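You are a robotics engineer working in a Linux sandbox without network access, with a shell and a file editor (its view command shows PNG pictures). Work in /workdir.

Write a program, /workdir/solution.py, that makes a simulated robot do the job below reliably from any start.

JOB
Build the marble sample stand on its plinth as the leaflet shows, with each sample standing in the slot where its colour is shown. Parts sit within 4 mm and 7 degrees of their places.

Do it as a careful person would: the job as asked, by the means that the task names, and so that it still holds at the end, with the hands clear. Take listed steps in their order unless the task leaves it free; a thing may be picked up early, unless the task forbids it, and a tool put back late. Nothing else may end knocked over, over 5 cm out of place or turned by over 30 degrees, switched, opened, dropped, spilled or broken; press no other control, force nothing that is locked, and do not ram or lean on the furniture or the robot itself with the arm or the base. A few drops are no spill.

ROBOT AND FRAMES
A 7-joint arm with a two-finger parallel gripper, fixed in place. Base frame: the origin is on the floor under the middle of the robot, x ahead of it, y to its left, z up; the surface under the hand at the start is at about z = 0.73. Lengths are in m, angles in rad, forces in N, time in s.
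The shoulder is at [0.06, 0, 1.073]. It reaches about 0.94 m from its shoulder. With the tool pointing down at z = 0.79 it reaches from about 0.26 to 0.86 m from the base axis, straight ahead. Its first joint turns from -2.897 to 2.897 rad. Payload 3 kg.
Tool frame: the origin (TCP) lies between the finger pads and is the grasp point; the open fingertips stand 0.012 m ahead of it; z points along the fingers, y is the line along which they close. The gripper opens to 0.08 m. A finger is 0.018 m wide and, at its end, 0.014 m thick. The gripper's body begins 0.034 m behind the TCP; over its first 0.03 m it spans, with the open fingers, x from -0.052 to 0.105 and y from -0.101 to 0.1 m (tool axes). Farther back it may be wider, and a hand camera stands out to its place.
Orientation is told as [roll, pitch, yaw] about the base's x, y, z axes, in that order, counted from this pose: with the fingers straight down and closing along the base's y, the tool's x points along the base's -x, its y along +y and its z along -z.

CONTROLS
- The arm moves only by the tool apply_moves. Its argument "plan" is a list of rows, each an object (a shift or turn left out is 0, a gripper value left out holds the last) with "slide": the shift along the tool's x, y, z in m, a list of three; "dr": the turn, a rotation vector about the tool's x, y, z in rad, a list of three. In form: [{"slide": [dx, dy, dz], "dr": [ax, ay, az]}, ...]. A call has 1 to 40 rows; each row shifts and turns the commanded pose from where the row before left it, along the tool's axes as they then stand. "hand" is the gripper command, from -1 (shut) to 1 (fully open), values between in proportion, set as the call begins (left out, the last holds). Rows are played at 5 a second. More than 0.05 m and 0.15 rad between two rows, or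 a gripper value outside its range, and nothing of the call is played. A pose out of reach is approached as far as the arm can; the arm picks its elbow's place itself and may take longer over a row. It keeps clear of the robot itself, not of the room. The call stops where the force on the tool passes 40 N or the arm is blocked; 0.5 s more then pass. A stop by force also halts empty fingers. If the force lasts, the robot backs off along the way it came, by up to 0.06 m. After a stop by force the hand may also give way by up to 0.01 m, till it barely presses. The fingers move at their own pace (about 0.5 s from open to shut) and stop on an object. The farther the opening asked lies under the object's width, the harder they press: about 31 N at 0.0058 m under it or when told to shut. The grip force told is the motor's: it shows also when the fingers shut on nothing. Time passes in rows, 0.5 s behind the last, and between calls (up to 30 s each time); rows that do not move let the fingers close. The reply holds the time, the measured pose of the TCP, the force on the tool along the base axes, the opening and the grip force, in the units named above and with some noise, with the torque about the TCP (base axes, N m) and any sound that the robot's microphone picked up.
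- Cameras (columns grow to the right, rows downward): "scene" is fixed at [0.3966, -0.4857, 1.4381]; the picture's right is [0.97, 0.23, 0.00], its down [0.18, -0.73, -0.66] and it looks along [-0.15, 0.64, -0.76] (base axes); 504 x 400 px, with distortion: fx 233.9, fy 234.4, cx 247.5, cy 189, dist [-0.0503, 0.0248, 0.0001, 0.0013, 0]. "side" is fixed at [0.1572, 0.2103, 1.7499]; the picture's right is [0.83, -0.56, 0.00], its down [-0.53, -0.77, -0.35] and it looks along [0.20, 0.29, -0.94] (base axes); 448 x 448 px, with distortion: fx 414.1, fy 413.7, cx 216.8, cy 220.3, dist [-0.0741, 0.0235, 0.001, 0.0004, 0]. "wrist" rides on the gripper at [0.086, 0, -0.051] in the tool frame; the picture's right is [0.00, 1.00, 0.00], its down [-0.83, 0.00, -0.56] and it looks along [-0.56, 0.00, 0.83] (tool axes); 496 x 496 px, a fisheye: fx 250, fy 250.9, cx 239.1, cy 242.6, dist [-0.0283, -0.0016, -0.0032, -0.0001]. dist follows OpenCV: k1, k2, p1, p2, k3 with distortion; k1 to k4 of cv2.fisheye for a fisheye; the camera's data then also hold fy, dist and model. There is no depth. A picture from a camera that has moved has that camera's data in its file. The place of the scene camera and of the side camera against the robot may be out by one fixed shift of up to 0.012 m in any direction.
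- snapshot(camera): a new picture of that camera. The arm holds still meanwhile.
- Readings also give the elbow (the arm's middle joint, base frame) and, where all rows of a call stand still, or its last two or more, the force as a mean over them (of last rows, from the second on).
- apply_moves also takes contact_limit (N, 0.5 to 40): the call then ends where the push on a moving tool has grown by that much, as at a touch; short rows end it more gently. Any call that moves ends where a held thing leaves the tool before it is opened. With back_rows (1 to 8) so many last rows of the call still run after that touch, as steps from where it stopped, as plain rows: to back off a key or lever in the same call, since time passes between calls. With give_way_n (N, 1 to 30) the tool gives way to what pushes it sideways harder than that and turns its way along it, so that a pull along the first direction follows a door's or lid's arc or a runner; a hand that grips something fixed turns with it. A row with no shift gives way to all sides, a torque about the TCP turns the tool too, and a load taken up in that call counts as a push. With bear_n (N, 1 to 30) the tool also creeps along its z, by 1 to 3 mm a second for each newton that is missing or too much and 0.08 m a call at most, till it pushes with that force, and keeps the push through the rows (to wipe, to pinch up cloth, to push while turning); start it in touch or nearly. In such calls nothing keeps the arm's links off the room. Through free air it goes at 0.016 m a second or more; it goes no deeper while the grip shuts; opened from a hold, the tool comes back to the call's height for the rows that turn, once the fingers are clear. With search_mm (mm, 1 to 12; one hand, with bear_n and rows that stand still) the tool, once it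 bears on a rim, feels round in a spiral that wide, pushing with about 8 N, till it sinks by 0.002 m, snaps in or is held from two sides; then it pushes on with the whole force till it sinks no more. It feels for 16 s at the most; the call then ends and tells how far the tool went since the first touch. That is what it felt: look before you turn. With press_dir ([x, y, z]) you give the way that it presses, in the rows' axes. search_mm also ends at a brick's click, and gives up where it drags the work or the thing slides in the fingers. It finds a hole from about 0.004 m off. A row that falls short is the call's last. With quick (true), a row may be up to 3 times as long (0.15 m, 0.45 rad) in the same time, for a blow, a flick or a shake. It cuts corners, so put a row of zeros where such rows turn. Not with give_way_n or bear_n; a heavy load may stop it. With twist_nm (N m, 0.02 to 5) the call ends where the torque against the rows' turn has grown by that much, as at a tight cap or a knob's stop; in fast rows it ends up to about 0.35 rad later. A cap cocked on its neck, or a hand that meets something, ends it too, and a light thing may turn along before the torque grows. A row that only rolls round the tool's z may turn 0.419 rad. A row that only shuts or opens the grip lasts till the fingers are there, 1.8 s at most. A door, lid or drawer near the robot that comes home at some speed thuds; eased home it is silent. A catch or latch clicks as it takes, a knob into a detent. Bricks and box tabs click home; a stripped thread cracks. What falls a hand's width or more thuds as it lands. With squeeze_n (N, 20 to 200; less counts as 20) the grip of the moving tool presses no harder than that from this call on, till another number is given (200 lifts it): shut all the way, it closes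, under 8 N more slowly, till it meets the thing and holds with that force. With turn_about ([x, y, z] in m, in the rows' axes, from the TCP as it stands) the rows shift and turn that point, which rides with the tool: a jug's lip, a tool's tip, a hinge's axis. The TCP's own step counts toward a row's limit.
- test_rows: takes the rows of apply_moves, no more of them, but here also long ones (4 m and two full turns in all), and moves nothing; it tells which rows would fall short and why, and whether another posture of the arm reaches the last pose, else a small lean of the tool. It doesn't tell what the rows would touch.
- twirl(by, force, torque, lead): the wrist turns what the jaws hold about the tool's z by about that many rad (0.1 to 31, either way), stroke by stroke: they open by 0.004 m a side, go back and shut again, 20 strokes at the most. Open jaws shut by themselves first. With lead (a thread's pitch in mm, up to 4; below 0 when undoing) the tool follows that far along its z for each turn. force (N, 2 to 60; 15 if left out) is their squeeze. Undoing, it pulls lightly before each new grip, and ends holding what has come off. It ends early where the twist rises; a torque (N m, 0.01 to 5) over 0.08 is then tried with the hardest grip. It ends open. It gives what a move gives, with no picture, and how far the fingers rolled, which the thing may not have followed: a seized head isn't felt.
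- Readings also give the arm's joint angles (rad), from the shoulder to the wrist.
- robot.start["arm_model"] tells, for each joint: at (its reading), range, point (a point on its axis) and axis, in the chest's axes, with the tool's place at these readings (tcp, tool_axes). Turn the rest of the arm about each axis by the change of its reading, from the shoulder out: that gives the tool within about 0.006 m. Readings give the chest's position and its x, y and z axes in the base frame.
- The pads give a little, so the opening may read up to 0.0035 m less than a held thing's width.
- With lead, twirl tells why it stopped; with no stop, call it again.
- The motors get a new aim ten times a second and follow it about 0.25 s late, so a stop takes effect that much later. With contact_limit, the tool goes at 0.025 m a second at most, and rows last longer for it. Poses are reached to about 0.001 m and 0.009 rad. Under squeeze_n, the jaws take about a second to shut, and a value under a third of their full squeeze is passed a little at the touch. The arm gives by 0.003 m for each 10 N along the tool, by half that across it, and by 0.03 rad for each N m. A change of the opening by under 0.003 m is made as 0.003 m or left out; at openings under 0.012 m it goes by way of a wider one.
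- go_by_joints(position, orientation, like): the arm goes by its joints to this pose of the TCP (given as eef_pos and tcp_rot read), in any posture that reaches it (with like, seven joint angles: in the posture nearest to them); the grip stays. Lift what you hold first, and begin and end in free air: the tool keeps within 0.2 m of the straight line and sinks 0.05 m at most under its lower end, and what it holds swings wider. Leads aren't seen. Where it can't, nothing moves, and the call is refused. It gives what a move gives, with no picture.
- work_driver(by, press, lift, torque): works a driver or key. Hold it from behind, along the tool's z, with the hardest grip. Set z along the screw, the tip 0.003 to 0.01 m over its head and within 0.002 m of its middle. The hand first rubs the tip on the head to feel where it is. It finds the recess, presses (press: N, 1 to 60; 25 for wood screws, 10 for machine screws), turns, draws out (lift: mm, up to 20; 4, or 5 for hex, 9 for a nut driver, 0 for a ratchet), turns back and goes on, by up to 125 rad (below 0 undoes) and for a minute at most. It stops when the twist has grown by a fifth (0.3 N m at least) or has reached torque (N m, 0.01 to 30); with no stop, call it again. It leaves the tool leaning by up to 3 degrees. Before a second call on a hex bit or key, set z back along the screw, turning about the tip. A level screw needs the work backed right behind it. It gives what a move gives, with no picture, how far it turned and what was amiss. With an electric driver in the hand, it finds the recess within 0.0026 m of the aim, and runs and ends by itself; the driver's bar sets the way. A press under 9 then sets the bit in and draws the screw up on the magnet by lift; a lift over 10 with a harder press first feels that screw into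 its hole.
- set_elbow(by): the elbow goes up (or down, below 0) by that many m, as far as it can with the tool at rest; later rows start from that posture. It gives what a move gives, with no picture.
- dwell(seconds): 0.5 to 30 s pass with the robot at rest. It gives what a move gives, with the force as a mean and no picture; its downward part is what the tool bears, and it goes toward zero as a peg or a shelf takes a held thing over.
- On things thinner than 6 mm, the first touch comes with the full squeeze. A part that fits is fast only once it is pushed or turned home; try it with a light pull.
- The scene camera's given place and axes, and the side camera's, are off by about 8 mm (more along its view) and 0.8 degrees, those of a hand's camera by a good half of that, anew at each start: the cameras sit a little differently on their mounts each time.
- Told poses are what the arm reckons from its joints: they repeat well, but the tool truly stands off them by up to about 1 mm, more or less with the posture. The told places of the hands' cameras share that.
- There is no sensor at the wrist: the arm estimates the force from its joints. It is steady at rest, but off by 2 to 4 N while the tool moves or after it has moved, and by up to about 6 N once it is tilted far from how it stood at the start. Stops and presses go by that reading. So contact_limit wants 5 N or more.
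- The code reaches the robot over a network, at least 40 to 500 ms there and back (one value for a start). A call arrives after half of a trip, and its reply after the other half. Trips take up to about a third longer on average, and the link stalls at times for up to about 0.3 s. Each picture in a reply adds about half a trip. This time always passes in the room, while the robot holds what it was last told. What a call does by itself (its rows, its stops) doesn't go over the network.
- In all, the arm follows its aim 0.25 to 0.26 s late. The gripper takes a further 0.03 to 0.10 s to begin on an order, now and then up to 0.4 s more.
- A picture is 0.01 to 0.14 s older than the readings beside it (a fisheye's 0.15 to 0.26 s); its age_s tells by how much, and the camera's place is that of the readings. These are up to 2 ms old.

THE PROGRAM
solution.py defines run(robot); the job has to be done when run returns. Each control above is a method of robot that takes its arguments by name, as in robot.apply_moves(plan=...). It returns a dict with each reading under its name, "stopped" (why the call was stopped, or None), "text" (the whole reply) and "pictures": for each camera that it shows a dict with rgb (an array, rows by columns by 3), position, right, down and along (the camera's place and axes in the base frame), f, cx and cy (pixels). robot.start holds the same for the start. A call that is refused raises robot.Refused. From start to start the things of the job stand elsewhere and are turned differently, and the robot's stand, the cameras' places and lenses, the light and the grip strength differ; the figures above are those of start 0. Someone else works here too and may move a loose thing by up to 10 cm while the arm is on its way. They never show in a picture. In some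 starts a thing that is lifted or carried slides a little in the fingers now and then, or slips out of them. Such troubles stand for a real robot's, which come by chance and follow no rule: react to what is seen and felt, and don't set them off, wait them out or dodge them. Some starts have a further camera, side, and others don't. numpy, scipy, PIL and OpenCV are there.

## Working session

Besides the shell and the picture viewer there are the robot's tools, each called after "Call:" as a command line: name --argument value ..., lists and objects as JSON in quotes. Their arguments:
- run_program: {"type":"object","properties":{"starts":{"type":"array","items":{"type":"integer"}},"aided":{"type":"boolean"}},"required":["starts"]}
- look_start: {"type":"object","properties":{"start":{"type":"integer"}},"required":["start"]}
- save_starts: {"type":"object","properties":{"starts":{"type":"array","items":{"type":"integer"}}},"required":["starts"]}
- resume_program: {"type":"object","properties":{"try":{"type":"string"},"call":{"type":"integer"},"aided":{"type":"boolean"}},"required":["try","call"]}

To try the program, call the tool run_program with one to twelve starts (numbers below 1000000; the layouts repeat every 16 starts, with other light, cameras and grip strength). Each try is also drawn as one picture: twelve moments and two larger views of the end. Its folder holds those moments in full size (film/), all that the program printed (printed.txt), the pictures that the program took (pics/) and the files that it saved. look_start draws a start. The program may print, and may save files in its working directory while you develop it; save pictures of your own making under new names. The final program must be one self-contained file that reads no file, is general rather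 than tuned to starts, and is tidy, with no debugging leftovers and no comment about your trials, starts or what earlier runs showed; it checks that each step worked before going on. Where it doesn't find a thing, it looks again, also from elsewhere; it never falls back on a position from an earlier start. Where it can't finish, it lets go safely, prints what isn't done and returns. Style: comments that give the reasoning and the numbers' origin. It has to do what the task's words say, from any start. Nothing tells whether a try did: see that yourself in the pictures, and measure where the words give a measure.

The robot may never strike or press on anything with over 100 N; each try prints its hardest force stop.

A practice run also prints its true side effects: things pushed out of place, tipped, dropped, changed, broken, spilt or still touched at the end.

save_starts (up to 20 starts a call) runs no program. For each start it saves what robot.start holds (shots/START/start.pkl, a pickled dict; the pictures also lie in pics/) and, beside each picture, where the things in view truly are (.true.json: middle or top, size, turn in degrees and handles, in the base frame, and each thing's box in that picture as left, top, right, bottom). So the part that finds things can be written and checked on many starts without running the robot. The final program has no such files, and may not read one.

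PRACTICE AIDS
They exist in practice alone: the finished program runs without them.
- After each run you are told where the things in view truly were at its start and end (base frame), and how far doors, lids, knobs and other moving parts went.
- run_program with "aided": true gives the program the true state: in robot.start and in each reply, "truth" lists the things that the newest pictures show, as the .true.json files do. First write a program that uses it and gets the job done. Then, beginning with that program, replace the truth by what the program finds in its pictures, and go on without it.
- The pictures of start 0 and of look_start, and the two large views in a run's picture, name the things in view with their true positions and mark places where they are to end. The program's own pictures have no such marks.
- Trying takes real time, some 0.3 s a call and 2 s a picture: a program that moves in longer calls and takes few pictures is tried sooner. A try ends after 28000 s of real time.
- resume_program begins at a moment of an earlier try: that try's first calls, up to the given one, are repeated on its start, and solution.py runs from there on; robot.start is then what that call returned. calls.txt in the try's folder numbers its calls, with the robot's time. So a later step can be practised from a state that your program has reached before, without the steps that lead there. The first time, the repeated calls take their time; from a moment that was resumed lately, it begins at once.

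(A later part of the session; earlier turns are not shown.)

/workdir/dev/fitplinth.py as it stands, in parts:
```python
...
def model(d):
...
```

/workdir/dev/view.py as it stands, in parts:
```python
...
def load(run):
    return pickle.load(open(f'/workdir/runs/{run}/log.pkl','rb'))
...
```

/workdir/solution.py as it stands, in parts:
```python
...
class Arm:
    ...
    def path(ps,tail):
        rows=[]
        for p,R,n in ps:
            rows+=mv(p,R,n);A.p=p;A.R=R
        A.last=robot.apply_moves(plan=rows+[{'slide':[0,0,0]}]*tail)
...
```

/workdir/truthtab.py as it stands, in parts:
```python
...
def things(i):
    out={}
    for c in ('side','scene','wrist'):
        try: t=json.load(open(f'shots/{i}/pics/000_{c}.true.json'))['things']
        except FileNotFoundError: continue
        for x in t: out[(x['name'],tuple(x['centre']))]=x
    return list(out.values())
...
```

```bash
cd /workdir
mkdir -p src; cat > src/a_geom.py <<'E'
import numpy as np
import cv2
from scipy.optimize import least_squares, linear_sum_assignment
from scipy.spatial.transform import Rotation

# Poses are 4x4 matrices in metres; figures of the parts are written in millimetres.
MM = 1e-3
DEG = np.pi / 180
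X, Y, Z = np.eye(3)


def shift(x=0.0, y=0.0, z=0.0):
    pose = np.eye(4)
    pose[:3, 3] = x, y, z
    return pose


def turn(vector):
    pose = np.eye(4)
    pose[:3, :3] = Rotation.from_rotvec(vector).as_matrix()
    return pose


def step(six):
    """The pose made of a shift and a rotation vector."""
    return shift(*six[:3]) @ turn(six[3:])


def as_six(pose):
    return np.r_[pose[:3, 3], Rotation.from_matrix(pose[:3, :3]).as_rotvec()]


def inv(pose):
    out = np.eye(4)
    out[:3, :3] = pose[:3, :3].T
    out[:3, 3] = -pose[:3, :3].T @ pose[:3, 3]
    return out


def apply(pose, points):
    return points @ pose[:3, :3].T + pose[:3, 3]


def raised(pose, height):
    return shift(z=height) @ pose


def wrap(angle):
    return (angle + np.pi) % (2 * np.pi) - np.pi


def heading(pose):
    return np.arctan2(pose[1, 0], pose[0, 0])


def spread(low, high, spacing):
    """The middles of equal pieces of an interval that are no longer than spacing."""
    n = max(1, int(np.ceil((high - low) / spacing)))
    return low + (np.arange(n) + 0.5) * (high - low) / n


def lattice(*axes):
    return np.stack(np.meshgrid(*axes, indexing="ij"), -1).reshape(-1, len(axes))


def skin(boxes, spacing):
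    """Points all over the surfaces of boxes, corners and edges included."""
    out = []
    for box in boxes:
        points = lattice(*[np.linspace(a, b, int(np.ceil((b - a) / spacing)) + 1) for a, b in box])
        out.append(points[(np.isclose(points, box[:, 0]) | np.isclose(points, box[:, 1])).any(1)])
    return np.vstack(out)


def distance(boxes, points):
    """Signed distance of each point from the nearest of the boxes."""
    off = np.abs(points[:, None] - boxes.mean(2)) - 0.5 * (boxes[..., 1] - boxes[..., 0])
    return (np.linalg.norm(np.maximum(off, 0), axis=2) + np.minimum(off.max(2), 0)).min(1)


def hidden(boxes, eye, points, margin):
    """Whether the boxes, grown by margin, stand between the eye and each point."""
    ray = points - eye
    ray = np.where(np.abs(ray) < 1e-9, 1e-9, ray)[:, None]
    a, b = (boxes[..., 0] - margin - eye) / ray, (boxes[..., 1] + margin - eye) / ray
    enter, leave = np.minimum(a, b).max(2), np.maximum(a, b).min(2)
    return ((enter < leave) & (enter < 1) & (leave > 0)).any(1)


def boxes_mm(rows):
    return np.array(rows, float).reshape(-1, 3, 2) * MM


class Shape:
    """Boxes (x0, x1, y0, y1, z0, z1 in mm) less cut-outs, with the edges that a picture shows."""

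    def __init__(self, solids, cuts=(), piece=6 * MM):
        self.solids, self.cuts = boxes_mm(solids), boxes_mm(cuts)
        self.bounds = np.c_[self.solids[..., 0].min(0), self.solids[..., 1].max(0)]
        self.skin = skin(self.solids, 6 * MM)
        planes = [np.unique(np.r_[self.solids, self.cuts][:, a].round(6)) for a in range(3)]
        cells = lattice(*[0.5 * (p[1:] + p[:-1]) for p in planes])
        full = distance(self.solids, cells) < 0
        if len(self.cuts):
            full &= distance(self.cuts, cells) > 0
        full = np.pad(full.reshape([len(p) - 1 for p in planes]), 1)
        # An outer edge runs where just one of the four cells round a grid line is solid.
        pieces = []
        for a, b, c in ((0, 1, 2), (1, 2, 0), (2, 0, 1)):
            grid = full.transpose(a, b, c)
            for j, k in np.ndindex(len(planes[b]), len(planes[c])):
                four = grid[:, j:j + 2, k:k + 2].reshape(-1, 4)
                kind = np.where(four.sum(1) == 1, four.argmax(1), -1)
                ends = np.flatnonzero(np.diff(kind))
                for first, last in zip(ends[:-1], ends[1:]):
                    if kind[last] < 0:
                        continue
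                    e = np.eye(3)
                    low, high = planes[a][first] + MM, planes[a][last] - MM
                    middles = spread(low, high, piece)
                    for m in middles:
                        pieces.append((m * e[a] + planes[b][j] * e[b] + planes[c][k] * e[c],
                                       e[a] * (high - low) / len(middles),
                                       e[b] * (1 - 2 * (kind[last] // 2)),
                                       e[c] * (1 - 2 * (kind[last] % 2))))
        pieces = np.array(pieces)
        self.middle, self.run, self.faces = pieces[:, 0], pieces[:, 1], pieces[:, 2:]
        # The rim of a cut-out is told apart, since the dark side of it is known.
        self.rim = (distance(self.cuts, self.middle) < 1e-6 if len(self.cuts)
                    else np.zeros(len(pieces), bool))


def centred(x, y, half_x, half_y, z0, z1):
    return x - half_x, x + half_x, y - half_y, y + half_y, z0, z1


# The kit, as measured in close pictures. In each part's frame x runs to the right, y to the
# back and z up, as the part stands in the finished stand. Every joint has 1.5 mm of play.
PITCH = 62          # from one sample slot to the next
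CHEEK_X, CHEEK_Y = 104, 20      # the plinth's long slots
FRONT_Y = -58       # the plinth's row of sample slots
SLOT_DEPTH = 16
SEATS = ((-32, 40), (14, 82))   # y and floor of the rail seats in a cheek, each 12 deep
FORK = (46, 156)    # y and floor of the fork in a cheek's post
NOTCH = 6           # depth of the notches by which rails and header straddle the cheeks

# Plinth, rail and the two holders have their origin in the middle of their top.
PLINTH = Shape([centred(0, 0, 125, 88, -22, 0)],
               [centred(s * CHEEK_X, CHEEK_Y, 6.75, 56.75, -SLOT_DEPTH, 0) for s in (-1, 1)]
               + [centred(k * PITCH, FRONT_Y, 25.75, 6.75, -SLOT_DEPTH, 0) for k in (-1, 0, 1)])
RAIL = Shape([centred(0, 0, 120, 14, -24, 0)],
             [centred(k * PITCH, 0, 25.75, 6.75, -SLOT_DEPTH, 0) for k in (-1, 0, 1)]
             + [centred(s * CHEEK_X, 0, 6.75, 14, -24, -24 + NOTCH) for s in (-1, 1)])
RACK = Shape([centred(0, 0, 130, 105, -18, 0)], piece=12 * MM)
CHEEK_HOLDER = Shape([centred(0, 0, 60, 70, -24, 0)], piece=12 * MM)
# Cheek, header and sample have theirs in the middle of their foot.
CHEEK = Shape([(-6, 6) + yz for yz in (
    (-56, 56, 0, 40), (-56, -46.75, 0, 52), (-17.25, 56, 0, 52), (-8.5, 56, 0, 82),
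    (-8.5, -0.75, 0, 94), (28.75, 56, 0, 94), (36, 56, 0, 156), (36, 42.25, 0, 174),
    (49.75, 56, 0, 174))])
HEADER = Shape([centred(0, 0, 120, 3, 0, 46)],
               [centred(s * CHEEK_X, 0, 6.75, 3, 0, NOTCH) for s in (-1, 1)])
SAMPLE = Shape([centred(0, 0, 25, 6, 0, 50)], piece=4 * MM)
# The leaflet is an A3 sheet; its origin is the middle of its lower edge, and z runs up the sheet.
LEAFLET = Shape([(-210, 210, 0, 2, 0, 297)], piece=15 * MM)
LEAFLET_LEAN = 30 * DEG

# Where the parts stand in their holders as they are delivered.
CHEEKS_HELD = [shift(x * MM, 0, -18 * MM) for x in (-33, 33)]
SAMPLES_HELD = [shift(x * MM, y * MM, -12 * MM) for y in (-85, -30, 25) for x in (-82, 0, 82)]
HEADER_HELD = shift(0, 85 * MM, -12 * MM)

# The hand in the tool frame: the body in three tiers, a housing on one side, the camera's stalk
# and the camera on the other.
HAND_BODY = boxes_mm([(-19, 19, -102, 102, -55, -35), (-24, 24, -104, 104, -80, -55),
                      (-32, 32, -104, 104, -130, -80), (-53, -19, -15, 15, -90, -46),
                      (-48, 48, -48, 48, -230, -130)])
HAND_CAMERA = boxes_mm([(25, 80, -7, 7, -102, -68), (72, 104, -15, 15, -92, -49),
                        (104, 117, -15, 15, -92, -58)])
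DOWN = np.diag([-1.0, 1.0, -1.0, 1.0])      # the tool's axes at zero roll, pitch and yaw
# The wrist camera's nominal place in the tool frame (columns: right, down, along).
MOUNT = np.array([[0, -0.8265, -0.5629, 0.0862], [1, 0, 0, 0.0005],
                  [0, -0.5629, 0.8265, -0.0511], [0, 0, 0, 1]])


def fingers(opening):
    """The boxes of both fingers: the tip, the slanting shank in two steps, and the carriage."""
    w = opening / MM / 2
    one = [(-9, 9, w, w + 15, -9, 12), (-10, 10, w + 4, w + 21, -19, -9),
           (-11, 11, w + 6, w + 27, -26, -19), (-11, 11, w + 4, w + 27, -37, -26)]
    return boxes_mm(one + [(a, b, -d, -c, e, f) for a, b, c, d, e, f in one])
E
cat > src/b_view.py <<'E'


class View:
    """One picture of the wrist camera, with the hand's pose and opening when it was taken."""

    def __init__(self, picture, opening, mount_error):
        told = np.eye(4)
        u, _, vt = np.linalg.svd(np.c_[picture["right"], picture["down"], picture["along"]])
        told[:3, :3], told[:3, 3] = u @ vt, picture["position"]
        self.told, self.opening = told, opening
        self.hand = told @ inv(MOUNT)
        self.camera = told @ mount_error
        self.focal = np.array([picture["f"], picture.get("fy", picture["f"])])
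        self.centre = np.array([picture["cx"], picture["cy"]])
        self.dist = np.asarray(picture["dist"], float)
        self.rgb = np.asarray(picture["rgb"], np.float32)
        # The lens blurs light, not pixel values, so edges lie true only with the gamma undone.
        self.light = (self.rgb / 255) ** 2.2

    def pixels(self, points, camera=None):
        """OpenCV's fisheye model."""
        local = apply(inv(self.camera if camera is None else camera), points)
        radius = np.hypot(local[..., 0], local[..., 1]) + 1e-12
        angle = np.minimum(np.arctan2(radius, local[..., 2]), 1.5)
        a2, k = angle * angle, self.dist
        bent = angle * (1 + a2 * (k[0] + a2 * (k[1] + a2 * (k[2] + a2 * k[3]))))
        return local[..., :2] * (bent / radius)[..., None] * self.focal + self.centre

    def inside(self, pixels, border=6):
        """Whether pixels lie in the picture and in the lens's circle (1.02 focal lengths)."""
        size = np.array(self.rgb.shape[1::-1]) - 1
        return ((np.linalg.norm(pixels - self.centre, axis=-1) < 1.02 * self.focal[0] - border)
                & (pixels > border).all(-1) & (pixels < size - border).all(-1))

    def open_to(self, points, things=(), margin=1.2 * MM):
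        """Whether points can be seen past the hand and past things, given as (shape, pose)."""
        seen = self.inside(self.pixels(points))
        hand = np.r_[HAND_BODY[:3], fingers(self.opening)]
        for boxes, pose in [(hand, self.hand)] + [(s.solids, p) for s, p in things]:
            if seen.any():
                back = inv(pose)
                eye = apply(back, self.camera[:3, 3])
                seen[seen] = ~hidden(boxes, eye, apply(back, points[seen]), margin)
        return seen


def sample_image(image, pixels, smooth=cv2.INTER_LINEAR):
    flat = pixels.reshape(-1, 2).astype(np.float32)
    count = len(flat)
    # remap wants a map of under 32767 rows and columns.
    flat = np.pad(flat, ((0, 1024 - count % 1024), (0, 0))).reshape(-1, 1024, 2)
    out = cv2.remap(image, flat, None, smooth, borderMode=cv2.BORDER_REPLICATE)
    return out.reshape((-1,) + image.shape[2:])[:count].reshape(pixels.shape[:-1] + image.shape[2:])
E
cat > dev/lib.py <<'E'
import glob,os,pickle,json,sys
_src=''.join(open(f).read() for f in sorted(glob.glob('/workdir/src/[a-y]_*.py')))
exec(compile(_src,'src','exec'))
np.set_printoptions(suppress=True,linewidth=200,precision=3)
sys.path.insert(0,'/workdir')
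def start(i): return pickle.load(open(f'/workdir/shots/{i}/start.pkl','rb'))
def truth(i):
    cwd=os.getcwd(); os.chdir('/workdir'); import truthtab; t=truthtab.things(i%16); os.chdir(cwd); return t
def tpose(t,z):
    return shift(t['centre'][0],t['centre'][1],z)@turn(Z*t['yaw']*DEG)
def mosaic(ims,cols,path,sc=1,rot=True):
    ims=[cv2.resize(np.ascontiguousarray((i[::-1,::-1] if rot else i).clip(0,255).astype(np.uint8)),None,fx=sc,fy=sc,interpolation=cv2.INTER_CUBIC) for i in ims]
    while len(ims)%cols: ims.append(np.zeros_like(ims[0]))
    cv2.imwrite(path,np.vstack([np.hstack(ims[r:r+cols]) for r in range(0,len(ims),cols)])[:,:,::-1])
E
cd dev; cat > /tmp/g.py <<'E'
import sys; sys.path.insert(0,'/workdir/dev')
from lib import *
print([len(s.middle) for s in (PLINTH,RAIL,CHEEK,HEADER,SAMPLE,LEAFLET)])
def feat(c):
    l=np.log(c+8); return np.stack([l[...,0]-l[...,1],l[...,2]-l[...,1],l.mean(-1)],-1)
out={}
for i in range(16):
    s=start(i); v=View(s['pictures']['wrist'],.08,np.eye(4))
    g=lattice(np.arange(-.9,.9,.01),np.arange(-.9,.9,.01),[.73]); r=np.hypot(g[:,0],g[:,1]); g=g[(r>.3)&(r<.75)&(np.linalg.norm(g[:,:2]-v.camera[:2,3],axis=1)<.4)]; g=g[v.open_to(g)]
    F=feat(sample_image(v.rgb,v.pixels(g))); ref=np.median(F,0)
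    print(i,len(g),'table',ref,np.median(abs(F-ref),0))
    for t in truth(i):
        n=t['name']
        if n=='stand plinth': P=apply(tpose(t,.752),lattice(np.arange(-.08,.08,.01),np.arange(-.04,.07,.01),[0]))
        elif n=='slotted rail': P=apply(tpose(t,.754),lattice([-.11,-.1,.1,.11],[-.004,0,.004],[0]))
        elif n=='stepped cheek': P=apply(tpose(t,.736),lattice([0],[0,.02,.04],[.05,.07]))
        else: continue
        P=P[v.open_to(P)]
        if len(P)>3: out.setdefault(n,[]).append(np.median(feat(sample_image(v.rgb,v.pixels(P))),0)-ref)
for n,o in out.items(): print(n,len(o),np.median(o,0),np.min(o,0),np.max(o,0))
E
python3 /tmp/g.py
```

```text
[450, 292, 244, 210, 108, 196]
0 2653 table [ 0.193 -0.126  4.743] [0.015 0.018 0.111]
1 2791 table [ 0.125 -0.083  4.774] [0.017 0.019 0.095]
2 3164 table [ 0.173 -0.131  4.716] [0.012 0.01  0.133]
3 2334 table [ 0.181 -0.176  4.694] [0.013 0.023 0.084]
4 2976 table [ 0.178 -0.117  4.5  ] [0.018 0.023 0.087]
5 3136 table [ 0.215 -0.181  4.854] [0.014 0.013 0.134]
6 2989 table [ 0.129 -0.103  4.892] [0.013 0.017 0.147]
7 2459 table [ 0.171 -0.12   4.323] [0.015 0.016 0.14 ]
8 2866 table [ 0.175 -0.126  4.885] [0.017 0.016 0.126]
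9 3202 table [ 0.181 -0.184  4.651] [0.012 0.016 0.091]
10 2854 table [ 0.095 -0.026  4.769] [0.023 0.022 0.232]
11 3026 table [ 0.13  -0.109  4.758] [0.016 0.021 0.124]
12 2657 table [ 0.239 -0.192  4.767] [0.012 0.021 0.123]
13 2962 table [ 0.165 -0.085  4.867] [0.011 0.014 0.101]
14 2316 table [ 0.159 -0.128  4.819] [0.014 0.02  0.142]
15 3128 table [ 0.19  -0.155  4.763] [0.02  0.021 0.173]
stepped cheek 26 [ 0.204 -0.178 -0.925] [ 0.092 -0.235 -1.264] [ 0.298 -0.067 -0.609]
slotted rail 31 [ 0.095 -0.236  0.131] [-0.104 -0.287 -1.05 ] [0.161 0.052 0.377]
stand plinth 10 [-0.264  0.131 -0.176] [-0.281  0.119 -0.281] [-0.257  0.169 -0.092]
```

```bash
cd /workdir; ls -la . src dev runs shots | head -100; cat src/a_geom.py
```

```text
.:
total 44
drwxr-xr-x  8 agent agent 4096 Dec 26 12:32 .
drwxr-xr-x 22 root  root  4096 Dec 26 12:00 ..
drwxr-xr-x  2 agent agent 4096 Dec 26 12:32 dev
drwxr-xr-x  2 agent agent 4096 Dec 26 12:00 pics
drwxr-xr-x  7 agent agent 4096 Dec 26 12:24 runs
drwxr-xr-x 18 agent agent 4096 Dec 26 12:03 shots
-rw-r--r--  1 agent agent 3256 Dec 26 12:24 solution.py
drwxr-xr-x  2 agent agent 4096 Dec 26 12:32 src
drwxr-xr-x  3 agent agent 4096 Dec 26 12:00 start0
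-rw-r--r--  1 agent agent  961 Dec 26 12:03 truthtab.py

dev:
total 32
drwxr-xr-x 2 agent agent 4096 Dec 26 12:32 .
drwxr-xr-x 8 agent agent 4096 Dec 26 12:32 ..
-rw-r--r-- 1 agent agent 1584 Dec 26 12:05 base0.py
-rw-r--r-- 1 agent agent 2830 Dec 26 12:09 fitplinth.py
-rw-r--r-- 1 agent agent  176 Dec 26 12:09 he9.npy
-rw-r--r-- 1 agent agent  889 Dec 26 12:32 lib.py
-rw-r--r-- 1 agent agent  444 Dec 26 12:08 view.py
-rw-r--r-- 1 agent agent 2164 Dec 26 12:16 vis0.py

runs:
total 28
drwxr-xr-x 7 agent agent 4096 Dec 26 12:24 .
drwxr-xr-x 8 agent agent 4096 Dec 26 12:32 ..
drwxr-xr-x 3 agent agent 4096 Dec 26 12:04 002_start3
drwxr-xr-x 4 agent agent 4096 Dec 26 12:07 003_start9
drwxr-xr-x 4 agent agent 4096 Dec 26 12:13 004_start11
drwxr-xr-x 4 agent agent 4096 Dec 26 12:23 005_start9
drwxr-xr-x 4 agent agent 4096 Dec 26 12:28 006_start9

shots:
total 72
drwxr-xr-x 18 agent agent 4096 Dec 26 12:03 .
drwxr-xr-x  8 agent agent 4096 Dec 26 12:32 ..
drwxr-xr-x  3 agent agent 4096 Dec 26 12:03 0
drwxr-xr-x  3 agent agent 4096 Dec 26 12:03 1
drwxr-xr-x  3 agent agent 4096 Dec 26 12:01 10
drwxr-xr-x  3 agent agent 4096 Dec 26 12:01 11
drwxr-xr-x  3 agent agent 4096 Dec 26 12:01 12
drwxr-xr-x  3 agent agent 4096 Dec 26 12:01 13
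drwxr-xr-x  3 agent agent 4096 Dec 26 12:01 14
drwxr-xr-x  3 agent agent 4096 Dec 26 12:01 15
drwxr-xr-x  3 agent agent 4096 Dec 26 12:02 2
drwxr-xr-x  3 agent agent 4096 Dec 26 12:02 3
drwxr-xr-x  3 agent agent 4096 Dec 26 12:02 4
drwxr-xr-x  3 agent agent 4096 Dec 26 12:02 5
drwxr-xr-x  3 agent agent 4096 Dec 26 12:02 6
drwxr-xr-x  3 agent agent 4096 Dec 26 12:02 7
drwxr-xr-x  3 agent agent 4096 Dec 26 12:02 8
drwxr-xr-x  3 agent agent 4096 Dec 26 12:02 9

src:
total 24
drwxr-xr-x 2 agent agent 4096 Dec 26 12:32 .
drwxr-xr-x 8 agent agent 4096 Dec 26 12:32 ..
-rw-r--r-- 1 agent agent 8282 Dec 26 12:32 a_geom.py
-rw-r--r-- 1 agent agent 2751 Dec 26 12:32 b_view.py
import numpy as np
import cv2
from scipy.optimize import least_squares, linear_sum_assignment
from scipy.spatial.transform import Rotation

# Poses are 4x4 matrices in metres; figures of the parts are written in millimetres.
MM = 1e-3
DEG = np.pi / 180
X, Y, Z = np.eye(3)


def shift(x=0.0, y=0.0, z=0.0):
    pose = np.eye(4)
    pose[:3, 3] = x, y, z
    return pose


def turn(vector):
    pose = np.eye(4)
    pose[:3, :3] = Rotation.from_rotvec(vector).as_matrix()
    return pose


def step(six):
    """The pose made of a shift and a rotation vector."""
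    return shift(*six[:3]) @ turn(six[3:])


def as_six(pose):
    return np.r_[pose[:3, 3], Rotation.from_matrix(pose[:3, :3]).as_rotvec()]


def inv(pose):
    out = np.eye(4)
    out[:3, :3] = pose[:3, :3].T
    out[:3, 3] = -pose[:3, :3].T @ pose[:3, 3]
    return out


def apply(pose, points):
    return points @ pose[:3, :3].T + pose[:3, 3]


def raised(pose, height):
    return shift(z=height) @ pose


def wrap(angle):
    return (angle + np.pi) % (2 * np.pi) - np.pi


def heading(pose):
    return np.arctan2(pose[1, 0], pose[0, 0])


def spread(low, high, spacing):
    """The middles of equal pieces of an interval that are no longer than spacing."""
    n = max(1, int(np.ceil((high - low) / spacing)))
    return low + (np.arange(n) + 0.5) * (high - low) / n


def lattice(*axes):
    return np.stack(np.meshgrid(*axes, indexing="ij"), -1).reshape(-1, len(axes))


def skin(boxes, spacing):
    """Points all over the surfaces of boxes, corners and edges included."""
    out = []
    for box in boxes:
        points = lattice(*[np.linspace(a, b, int(np.ceil((b - a) / spacing)) + 1) for a, b in box])
        out.append(points[(np.isclose(points, box[:, 0]) | np.isclose(points, box[:, 1])).any(1)])
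    return np.vstack(out)


def distance(boxes, points):
    """Signed distance of each point from the nearest of the boxes."""
    off = np.abs(points[:, None] - boxes.mean(2)) - 0.5 * (boxes[..., 1] - boxes[..., 0])
    return (np.linalg.norm(np.maximum(off, 0), axis=2) + np.minimum(off.max(2), 0)).min(1)


def hidden(boxes, eye, points, margin):
    """Whether the boxes, grown by margin, stand between the eye and each point."""
    ray = points - eye
    ray = np.where(np.abs(ray) < 1e-9, 1e-9, ray)[:, None]
    a, b = (boxes[..., 0] - margin - eye) / ray, (boxes[..., 1] + margin - eye) / ray
    enter, leave = np.minimum(a, b).max(2), np.maximum(a, b).min(2)
    return ((enter < leave) & (enter < 1) & (leave > 0)).any(1)


def boxes_mm(rows):
    return np.array(rows, float).reshape(-1, 3, 2) * MM


class Shape:
    """Boxes (x0, x1, y0, y1, z0, z1 in mm) less cut-outs, with the edges that a picture shows."""

    def __init__(self, solids, cuts=(), piece=6 * MM):
        self.solids, self.cuts = boxes_mm(solids), boxes_mm(cuts)
        self.bounds = np.c_[self.solids[..., 0].min(0), self.solids[..., 1].max(0)]
        self.skin = skin(self.solids, 6 * MM)
        planes = [np.unique(np.r_[self.solids, self.cuts][:, a].round(6)) for a in range(3)]
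        cells = lattice(*[0.5 * (p[1:] + p[:-1]) for p in planes])
        full = distance(self.solids, cells) < 0
        if len(self.cuts):
            full &= distance(self.cuts, cells) > 0
        full = np.pad(full.reshape([len(p) - 1 for p in planes]), 1)
        # An outer edge runs where just one of the four cells round a grid line is solid.
        pieces = []
        for a, b, c in ((0, 1, 2), (1, 2, 0), (2, 0, 1)):
            grid = full.transpose(a, b, c)
            for j, k in np.ndindex(len(planes[b]), len(planes[c])):
                four = grid[:, j:j + 2, k:k + 2].reshape(-1, 4)
                kind = np.where(four.sum(1) == 1, four.argmax(1), -1)
                ends = np.flatnonzero(np.diff(kind))
                for first, last in zip(ends[:-1], ends[1:]):
                    if kind[last] < 0:
                        continue
                    e = np.eye(3)
                    low, high = planes[a][first] + MM, planes[a][last] - MM
                    middles = spread(low, high, piece)
                    for m in middles:
                        pieces.append((m * e[a] + planes[b][j] * e[b] + planes[c][k] * e[c],
                                       e[a] * (high - low) / len(middles),
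                                       e[b] * (1 - 2 * (kind[last] // 2)),
                                       e[c] * (1 - 2 * (kind[last] % 2))))
        pieces = np.array(pieces)
        self.middle, self.run, self.faces = pieces[:, 0], pieces[:, 1], pieces[:, 2:]
        # The rim of a cut-out is told apart, since the dark side of it is known.
        self.rim = (distance(self.cuts, self.middle) < 1e-6 if len(self.cuts)
                    else np.zeros(len(pieces), bool))


def centred(x, y, half_x, half_y, z0, z1):
    return x - half_x, x + half_x, y - half_y, y + half_y, z0, z1


# The kit, as measured in close pictures. In each part's frame x runs to the right, y to the
# back and z up, as the part stands in the finished stand. Every joint has 1.5 mm of play.
PITCH = 62          # from one sample slot to the next
CHEEK_X, CHEEK_Y = 104, 20      # the plinth's long slots
FRONT_Y = -58       # the plinth's row of sample slots
SLOT_DEPTH = 16
SEATS = ((-32, 40), (14, 82))   # y and floor of the rail seats in a cheek, each 12 deep
FORK = (46, 156)    # y and floor of the fork in a cheek's post
NOTCH = 6           # depth of the notches by which rails and header straddle the cheeks

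# Plinth, rail and the two holders have their origin in the middle of their top.
PLINTH = Shape([centred(0, 0, 125, 88, -22, 0)],
               [centred(s * CHEEK_X, CHEEK_Y, 6.75, 56.75, -SLOT_DEPTH, 0) for s in (-1, 1)]
               + [centred(k * PITCH, FRONT_Y, 25.75, 6.75, -SLOT_DEPTH, 0) for k in (-1, 0, 1)])
RAIL = Shape([centred(0, 0, 120, 14, -24, 0)],
             [centred(k * PITCH, 0, 25.75, 6.75, -SLOT_DEPTH, 0) for k in (-1, 0, 1)]
             + [centred(s * CHEEK_X, 0, 6.75, 14, -24, -24 + NOTCH) for s in (-1, 1)])
RACK = Shape([centred(0, 0, 130, 105, -18, 0)], piece=12 * MM)
CHEEK_HOLDER = Shape([centred(0, 0, 60, 70, -24, 0)], piece=12 * MM)
# Cheek, header and sample have theirs in the middle of their foot.
CHEEK = Shape([(-6, 6) + yz for yz in (
    (-56, 56, 0, 40), (-56, -46.75, 0, 52), (-17.25, 56, 0, 52), (-8.5, 56, 0, 82),
    (-8.5, -0.75, 0, 94), (28.75, 56, 0, 94), (36, 56, 0, 156), (36, 42.25, 0, 174),
    (49.75, 56, 0, 174))])
HEADER = Shape([centred(0, 0, 120, 3, 0, 46)],
               [centred(s * CHEEK_X, 0, 6.75, 3, 0, NOTCH) for s in (-1, 1)])
SAMPLE = Shape([centred(0, 0, 25, 6, 0, 50)], piece=4 * MM)
# The leaflet is an A3 sheet; its origin is the middle of its lower edge, and z runs up the sheet.
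LEAFLET = Shape([(-210, 210, 0, 2, 0, 297)], piece=15 * MM)
LEAFLET_LEAN = 30 * DEG

# Where the parts stand in their holders as they are delivered.
CHEEKS_HELD = [shift(x * MM, 0, -18 * MM) for x in (-33, 33)]
SAMPLES_HELD = [shift(x * MM, y * MM, -12 * MM) for y in (-85, -30, 25) for x in (-82, 0, 82)]
HEADER_HELD = shift(0, 85 * MM, -12 * MM)

# The hand in the tool frame: the body in three tiers, a housing on one side, the camera's stalk
# and the camera on the other.
HAND_BODY = boxes_mm([(-19, 19, -102, 102, -55, -35), (-24, 24, -104, 104, -80, -55),
                      (-32, 32, -104, 104, -130, -80), (-53, -19, -15, 15, -90, -46),
                      (-48, 48, -48, 48, -230, -130)])
HAND_CAMERA = boxes_mm([(25, 80, -7, 7, -102, -68), (72, 104, -15, 15, -92, -49),
                        (104, 117, -15, 15, -92, -58)])
DOWN = np.diag([-1.0, 1.0, -1.0, 1.0])      # the tool's axes at zero roll, pitch and yaw
# The wrist camera's nominal place in the tool frame (columns: right, down, along).
MOUNT = np.array([[0, -0.8265, -0.5629, 0.0862], [1, 0, 0, 0.0005],
                  [0, -0.5629, 0.8265, -0.0511], [0, 0, 0, 1]])


def fingers(opening):
    """The boxes of both fingers: the tip, the slanting shank in two steps, and the carriage."""
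    w = opening / MM / 2
    one = [(-9, 9, w, w + 15, -9, 12), (-10, 10, w + 4, w + 21, -19, -9),
           (-11, 11, w + 6, w + 27, -26, -19), (-11, 11, w + 4, w + 27, -37, -26)]
    return boxes_mm(one + [(a, b, -d, -c, e, f) for a, b, c, d, e, f in one])
```

```bash
cd /workdir; cat src/b_view.py; cat dev/lib.py; cat dev/base0.py; cat solution.py; cat truthtab.py
```

```text
class View:
    """One picture of the wrist camera, with the hand's pose and opening when it was taken."""

    def __init__(self, picture, opening, mount_error):
        told = np.eye(4)
        u, _, vt = np.linalg.svd(np.c_[picture["right"], picture["down"], picture["along"]])
        told[:3, :3], told[:3, 3] = u @ vt, picture["position"]
        self.told, self.opening = told, opening
        self.hand = told @ inv(MOUNT)
        self.camera = told @ mount_error
        self.focal = np.array([picture["f"], picture.get("fy", picture["f"])])
        self.centre = np.array([picture["cx"], picture["cy"]])
        self.dist = np.asarray(picture["dist"], float)
        self.rgb = np.asarray(picture["rgb"], np.float32)
        # The lens blurs light, not pixel values, so edges lie true only with the gamma undone.
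        self.light = (self.rgb / 255) ** 2.2

    def pixels(self, points, camera=None):
        """OpenCV's fisheye model."""
        local = apply(inv(self.camera if camera is None else camera), points)
        radius = np.hypot(local[..., 0], local[..., 1]) + 1e-12
        angle = np.minimum(np.arctan2(radius, local[..., 2]), 1.5)
        a2, k = angle * angle, self.dist
        bent = angle * (1 + a2 * (k[0] + a2 * (k[1] + a2 * (k[2] + a2 * k[3]))))
        return local[..., :2] * (bent / radius)[..., None] * self.focal + self.centre

    def inside(self, pixels, border=6):
        """Whether pixels lie in the picture and in the lens's circle (1.02 focal lengths)."""
        size = np.array(self.rgb.shape[1::-1]) - 1
        return ((np.linalg.norm(pixels - self.centre, axis=-1) < 1.02 * self.focal[0] - border)
                & (pixels > border).all(-1) & (pixels < size - border).all(-1))

    def open_to(self, points, things=(), margin=1.2 * MM):
        """Whether points can be seen past the hand and past things, given as (shape, pose)."""
        seen = self.inside(self.pixels(points))
        hand = np.r_[HAND_BODY[:3], fingers(self.opening)]
        for boxes, pose in [(hand, self.hand)] + [(s.solids, p) for s, p in things]:
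            if seen.any():
                back = inv(pose)
                eye = apply(back, self.camera[:3, 3])
                seen[seen] = ~hidden(boxes, eye, apply(back, points[seen]), margin)
        return seen


def sample_image(image, pixels, smooth=cv2.INTER_LINEAR):
    flat = pixels.reshape(-1, 2).astype(np.float32)
    count = len(flat)
    # remap wants a map of under 32767 rows and columns.
    flat = np.pad(flat, ((0, 1024 - count % 1024), (0, 0))).reshape(-1, 1024, 2)
    out = cv2.remap(image, flat, None, smooth, borderMode=cv2.BORDER_REPLICATE)
    return out.reshape((-1,) + image.shape[2:])[:count].reshape(pixels.shape[:-1] + image.shape[2:])
import glob,os,pickle,json,sys
_src=''.join(open(f).read() for f in sorted(glob.glob('/workdir/src/[a-y]_*.py')))
exec(compile(_src,'src','exec'))
np.set_printoptions(suppress=True,linewidth=200,precision=3)
sys.path.insert(0,'/workdir')
def start(i): return pickle.load(open(f'/workdir/shots/{i}/start.pkl','rb'))
def truth(i):
    cwd=os.getcwd(); os.chdir('/workdir'); import truthtab; t=truthtab.things(i%16); os.chdir(cwd); return t
def tpose(t,z):
    return shift(t['centre'][0],t['centre'][1],z)@turn(Z*t['yaw']*DEG)
def mosaic(ims,cols,path,sc=1,rot=True):
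    ims=[cv2.resize(np.ascontiguousarray((i[::-1,::-1] if rot else i).clip(0,255).astype(np.uint8)),None,fx=sc,fy=sc,interpolation=cv2.INTER_CUBIC) for i in ims]
    while len(ims)%cols: ims.append(np.zeros_like(ims[0]))
    cv2.imwrite(path,np.vstack([np.hstack(ims[r:r+cols]) for r in range(0,len(ims),cols)])[:,:,::-1])
import numpy as np, pickle, time
from scipy.spatial.transform import Rotation as Rot
R0=np.diag([-1.,1,-1])
def rpy2R(r): return Rot.from_euler('xyz',r).as_matrix()@R0
def R2rpy(R): return Rot.from_matrix(R@R0.T).as_euler('xyz')
def Rz(a): return Rot.from_euler('z',a).as_matrix()
def Rx(a): return Rot.from_euler('x',a).as_matrix()
def Ry(a): return Rot.from_euler('y',a).as_matrix()
class Arm:
    def __init__(s,robot):
        s.r=robot; s.last=robot.start; s.log=[]
        s.p=np.array(s.last['eef_pos']); s.R=rpy2R(s.last['tcp_rot'])
    def rows(s,p,R,step=0.045,rstep=0.13):
        d=p-s.p; rv=Rot.from_matrix(s.R.T@R).as_rotvec()
        n=max(1,int(np.ceil(max(np.linalg.norm(d)/step,np.linalg.norm(rv)/rstep))))
        rows=[];Rc=s.R
        for i in range(n):
            rows.append({'slide':(Rc.T@d/n).tolist(),'dr':(rv/n).tolist()})
            Rc=Rc@Rot.from_rotvec(rv/n).as_matrix()
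        return rows
    def go(s,p,R,**k):
        rows=s.rows(np.array(p),R)
        while rows:
            s.last=s.r.apply_moves(plan=rows[:40],**k); rows=rows[40:]
        s.p=np.array(p);s.R=R
        e=np.array(s.last['eef_pos'])-s.p; er=Rot.from_matrix(rpy2R(s.last['tcp_rot'])@R.T).as_rotvec()
        print('go err',(e*1000).round(1),np.degrees(er).round(2),s.last['stopped'],list(s.last['pictures']),s.last['time'],s.last['joint angles'])
        if np.linalg.norm(e)>0.004: s.p=np.array(s.last['eef_pos']); s.R=rpy2R(s.last['tcp_rot'])
    def snap(s,tag):
        r=s.r.snapshot(camera='wrist')
        s.log.append((tag,r)); return r
CAM=np.array([0.086,0,-0.051]); 
import numpy as np, pickle, time
from scipy.spatial.transform import Rotation as Rot
R0=np.diag([-1.,1,-1])
def rpy2R(r): return Rot.from_euler('xyz',r).as_matrix()@R0
def R2rpy(R): return Rot.from_matrix(R@R0.T).as_euler('xyz')
def Rz(a): return Rot.from_euler('z',a).as_matrix()
def Rx(a): return Rot.from_euler('x',a).as_matrix()
def Ry(a): return Rot.from_euler('y',a).as_matrix()
class Arm:
    def __init__(s,robot):
        s.r=robot; s.last=robot.start; s.log=[]
        s.p=np.array(s.last['eef_pos']); s.R=rpy2R(s.last['tcp_rot'])
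    def rows(s,p,R,step=0.045,rstep=0.13):
        d=p-s.p; rv=Rot.from_matrix(s.R.T@R).as_rotvec()
        n=max(1,int(np.ceil(max(np.linalg.norm(d)/step,np.linalg.norm(rv)/rstep))))
        rows=[];Rc=s.R
        for i in range(n):
            rows.append({'slide':(Rc.T@d/n).tolist(),'dr':(rv/n).tolist()})
            Rc=Rc@Rot.from_rotvec(rv/n).as_matrix()
        return rows
    def go(s,p,R,**k):
        rows=s.rows(np.array(p),R)
        while rows:
            s.last=s.r.apply_moves(plan=rows[:40],**k); rows=rows[40:]
        s.p=np.array(p);s.R=R
        e=np.array(s.last['eef_pos'])-s.p; er=Rot.from_matrix(rpy2R(s.last['tcp_rot'])@R.T).as_rotvec()
        print('go err',(e*1000).round(1),np.degrees(er).round(2),s.last['stopped'],list(s.last['pictures']),s.last['time'],s.last['joint angles'])
        if np.linalg.norm(e)>0.004: s.p=np.array(s.last['eef_pos']); s.R=rpy2R(s.last['tcp_rot'])
    def snap(s,tag):
        r=s.r.snapshot(camera='wrist')
        s.log.append((tag,r)); return r
CAM=np.array([0.086,0,-0.051]); 
def run(robot):
    A=Arm(robot); rng=np.random.default_rng(0); out=[]
    def mv(p,R,n=1,tail=0,**k):
        rv=Rot.from_matrix(A.R.T@R).as_rotvec()
        return [{'slide':(A.R.T@(p-A.p)/n).tolist(),'dr':(rv/n).tolist()}]*n+[{'slide':[0,0,0]}]*tail
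    def rec(tag,snap=False):
        d={k:A.last[k] for k in('eef_pos','tcp_rot','joint angles','time')}; d.update(tag=tag,p=A.p.copy(),R=A.R.copy())
        if snap:
            c=robot.snapshot(camera='wrist')['pictures']['wrist']; d['cam']={k:c[k] for k in('position','right','down','along')}
        out.append(d)
    def path(ps,tail):
        rows=[]
        for p,R,n in ps:
            rows+=mv(p,R,n);A.p=p;A.R=R
        A.last=robot.apply_moves(plan=rows+[{'slide':[0,0,0]}]*tail)
    for p,R in (([.62,0.08,.86],Ry(-.5)@R0),([.64,-0.02,.88],Rz(np.pi/2)@R0),([.6,0.0,.85],R0),([.58,0.3,.88],R0),([.7,-0.05,.95],Rz(-np.pi/2)@R0),([.45,-0.2,.85],Rz(-1)@R0)):
        p=np.array(p);A.go(p+[0,0,.12],R);A.go(p,R);rec('arr')
        for i in range(4):
            A.last=robot.dwell(seconds=0.5);rec('dwell',i==3)
        for i in range(4):
            path([(p+[0,0,.012],R,1),(p,R,1)],4);rec('updown')
        for i in range(6):
            Rr=Rot.from_rotvec([.02,.02,.02]).as_matrix()@R
            path([(p+[.003,.003,.006],Rr,1),(p+[.003,.003,.006],Rr,1),(p,R,1)],4);rec('loop')
        for i in range(6):
            d=np.array([.0002,.0002,0])*(i+1)
            path([(p+[.003,.003,.006],Rr,1),(p+[.003,.003,.006],Rr,1),(p+d,R,1)],4);rec('loopd',i==5)
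        for i in range(3):
            path([(A.p+[0,0,-.002],R,1)],2);rec('down2')
        A.go(p+[0,0,.12],R)
    pickle.dump(out,open('log.pkl','wb'))
import json,glob,pickle,numpy as np,sys
def things(i):
    out={}
    for c in ('side','scene','wrist'):
        try: t=json.load(open(f'shots/{i}/pics/000_{c}.true.json'))['things']
        except FileNotFoundError: continue
        for x in t: out[(x['name'],tuple(x['centre']))]=x
    return list(out.values())
if __name__=='__main__':
  for i in range(16):
    s=pickle.load(open(f'shots/{i}/start.pkl','rb'))
    T=things(i)
    P=[t for t in T if t['name']=='stand plinth']
    print(i,'eef',s['eef_pos'],s['tcp_rot'],'chest',s['chest position'],list(s['pictures']))
    o=[]
    for t in T:
        if t['name'].split()[0] in('stepped','slotted','header','black','pink','stand','sample','cheek'):
            d=t['centre']
            o.append('%s(%.3f,%.3f,z%.3f|%d|r%.2f)'%(t['name'][:4],d[0],d[1],t['centre'][2],t['yaw'],np.hypot(t['centre'][0]-.06,t['centre'][1]))+(str(t['size']) if t['name']=='cheek holder' else ''))
    print('    ',' '.join(o))
```

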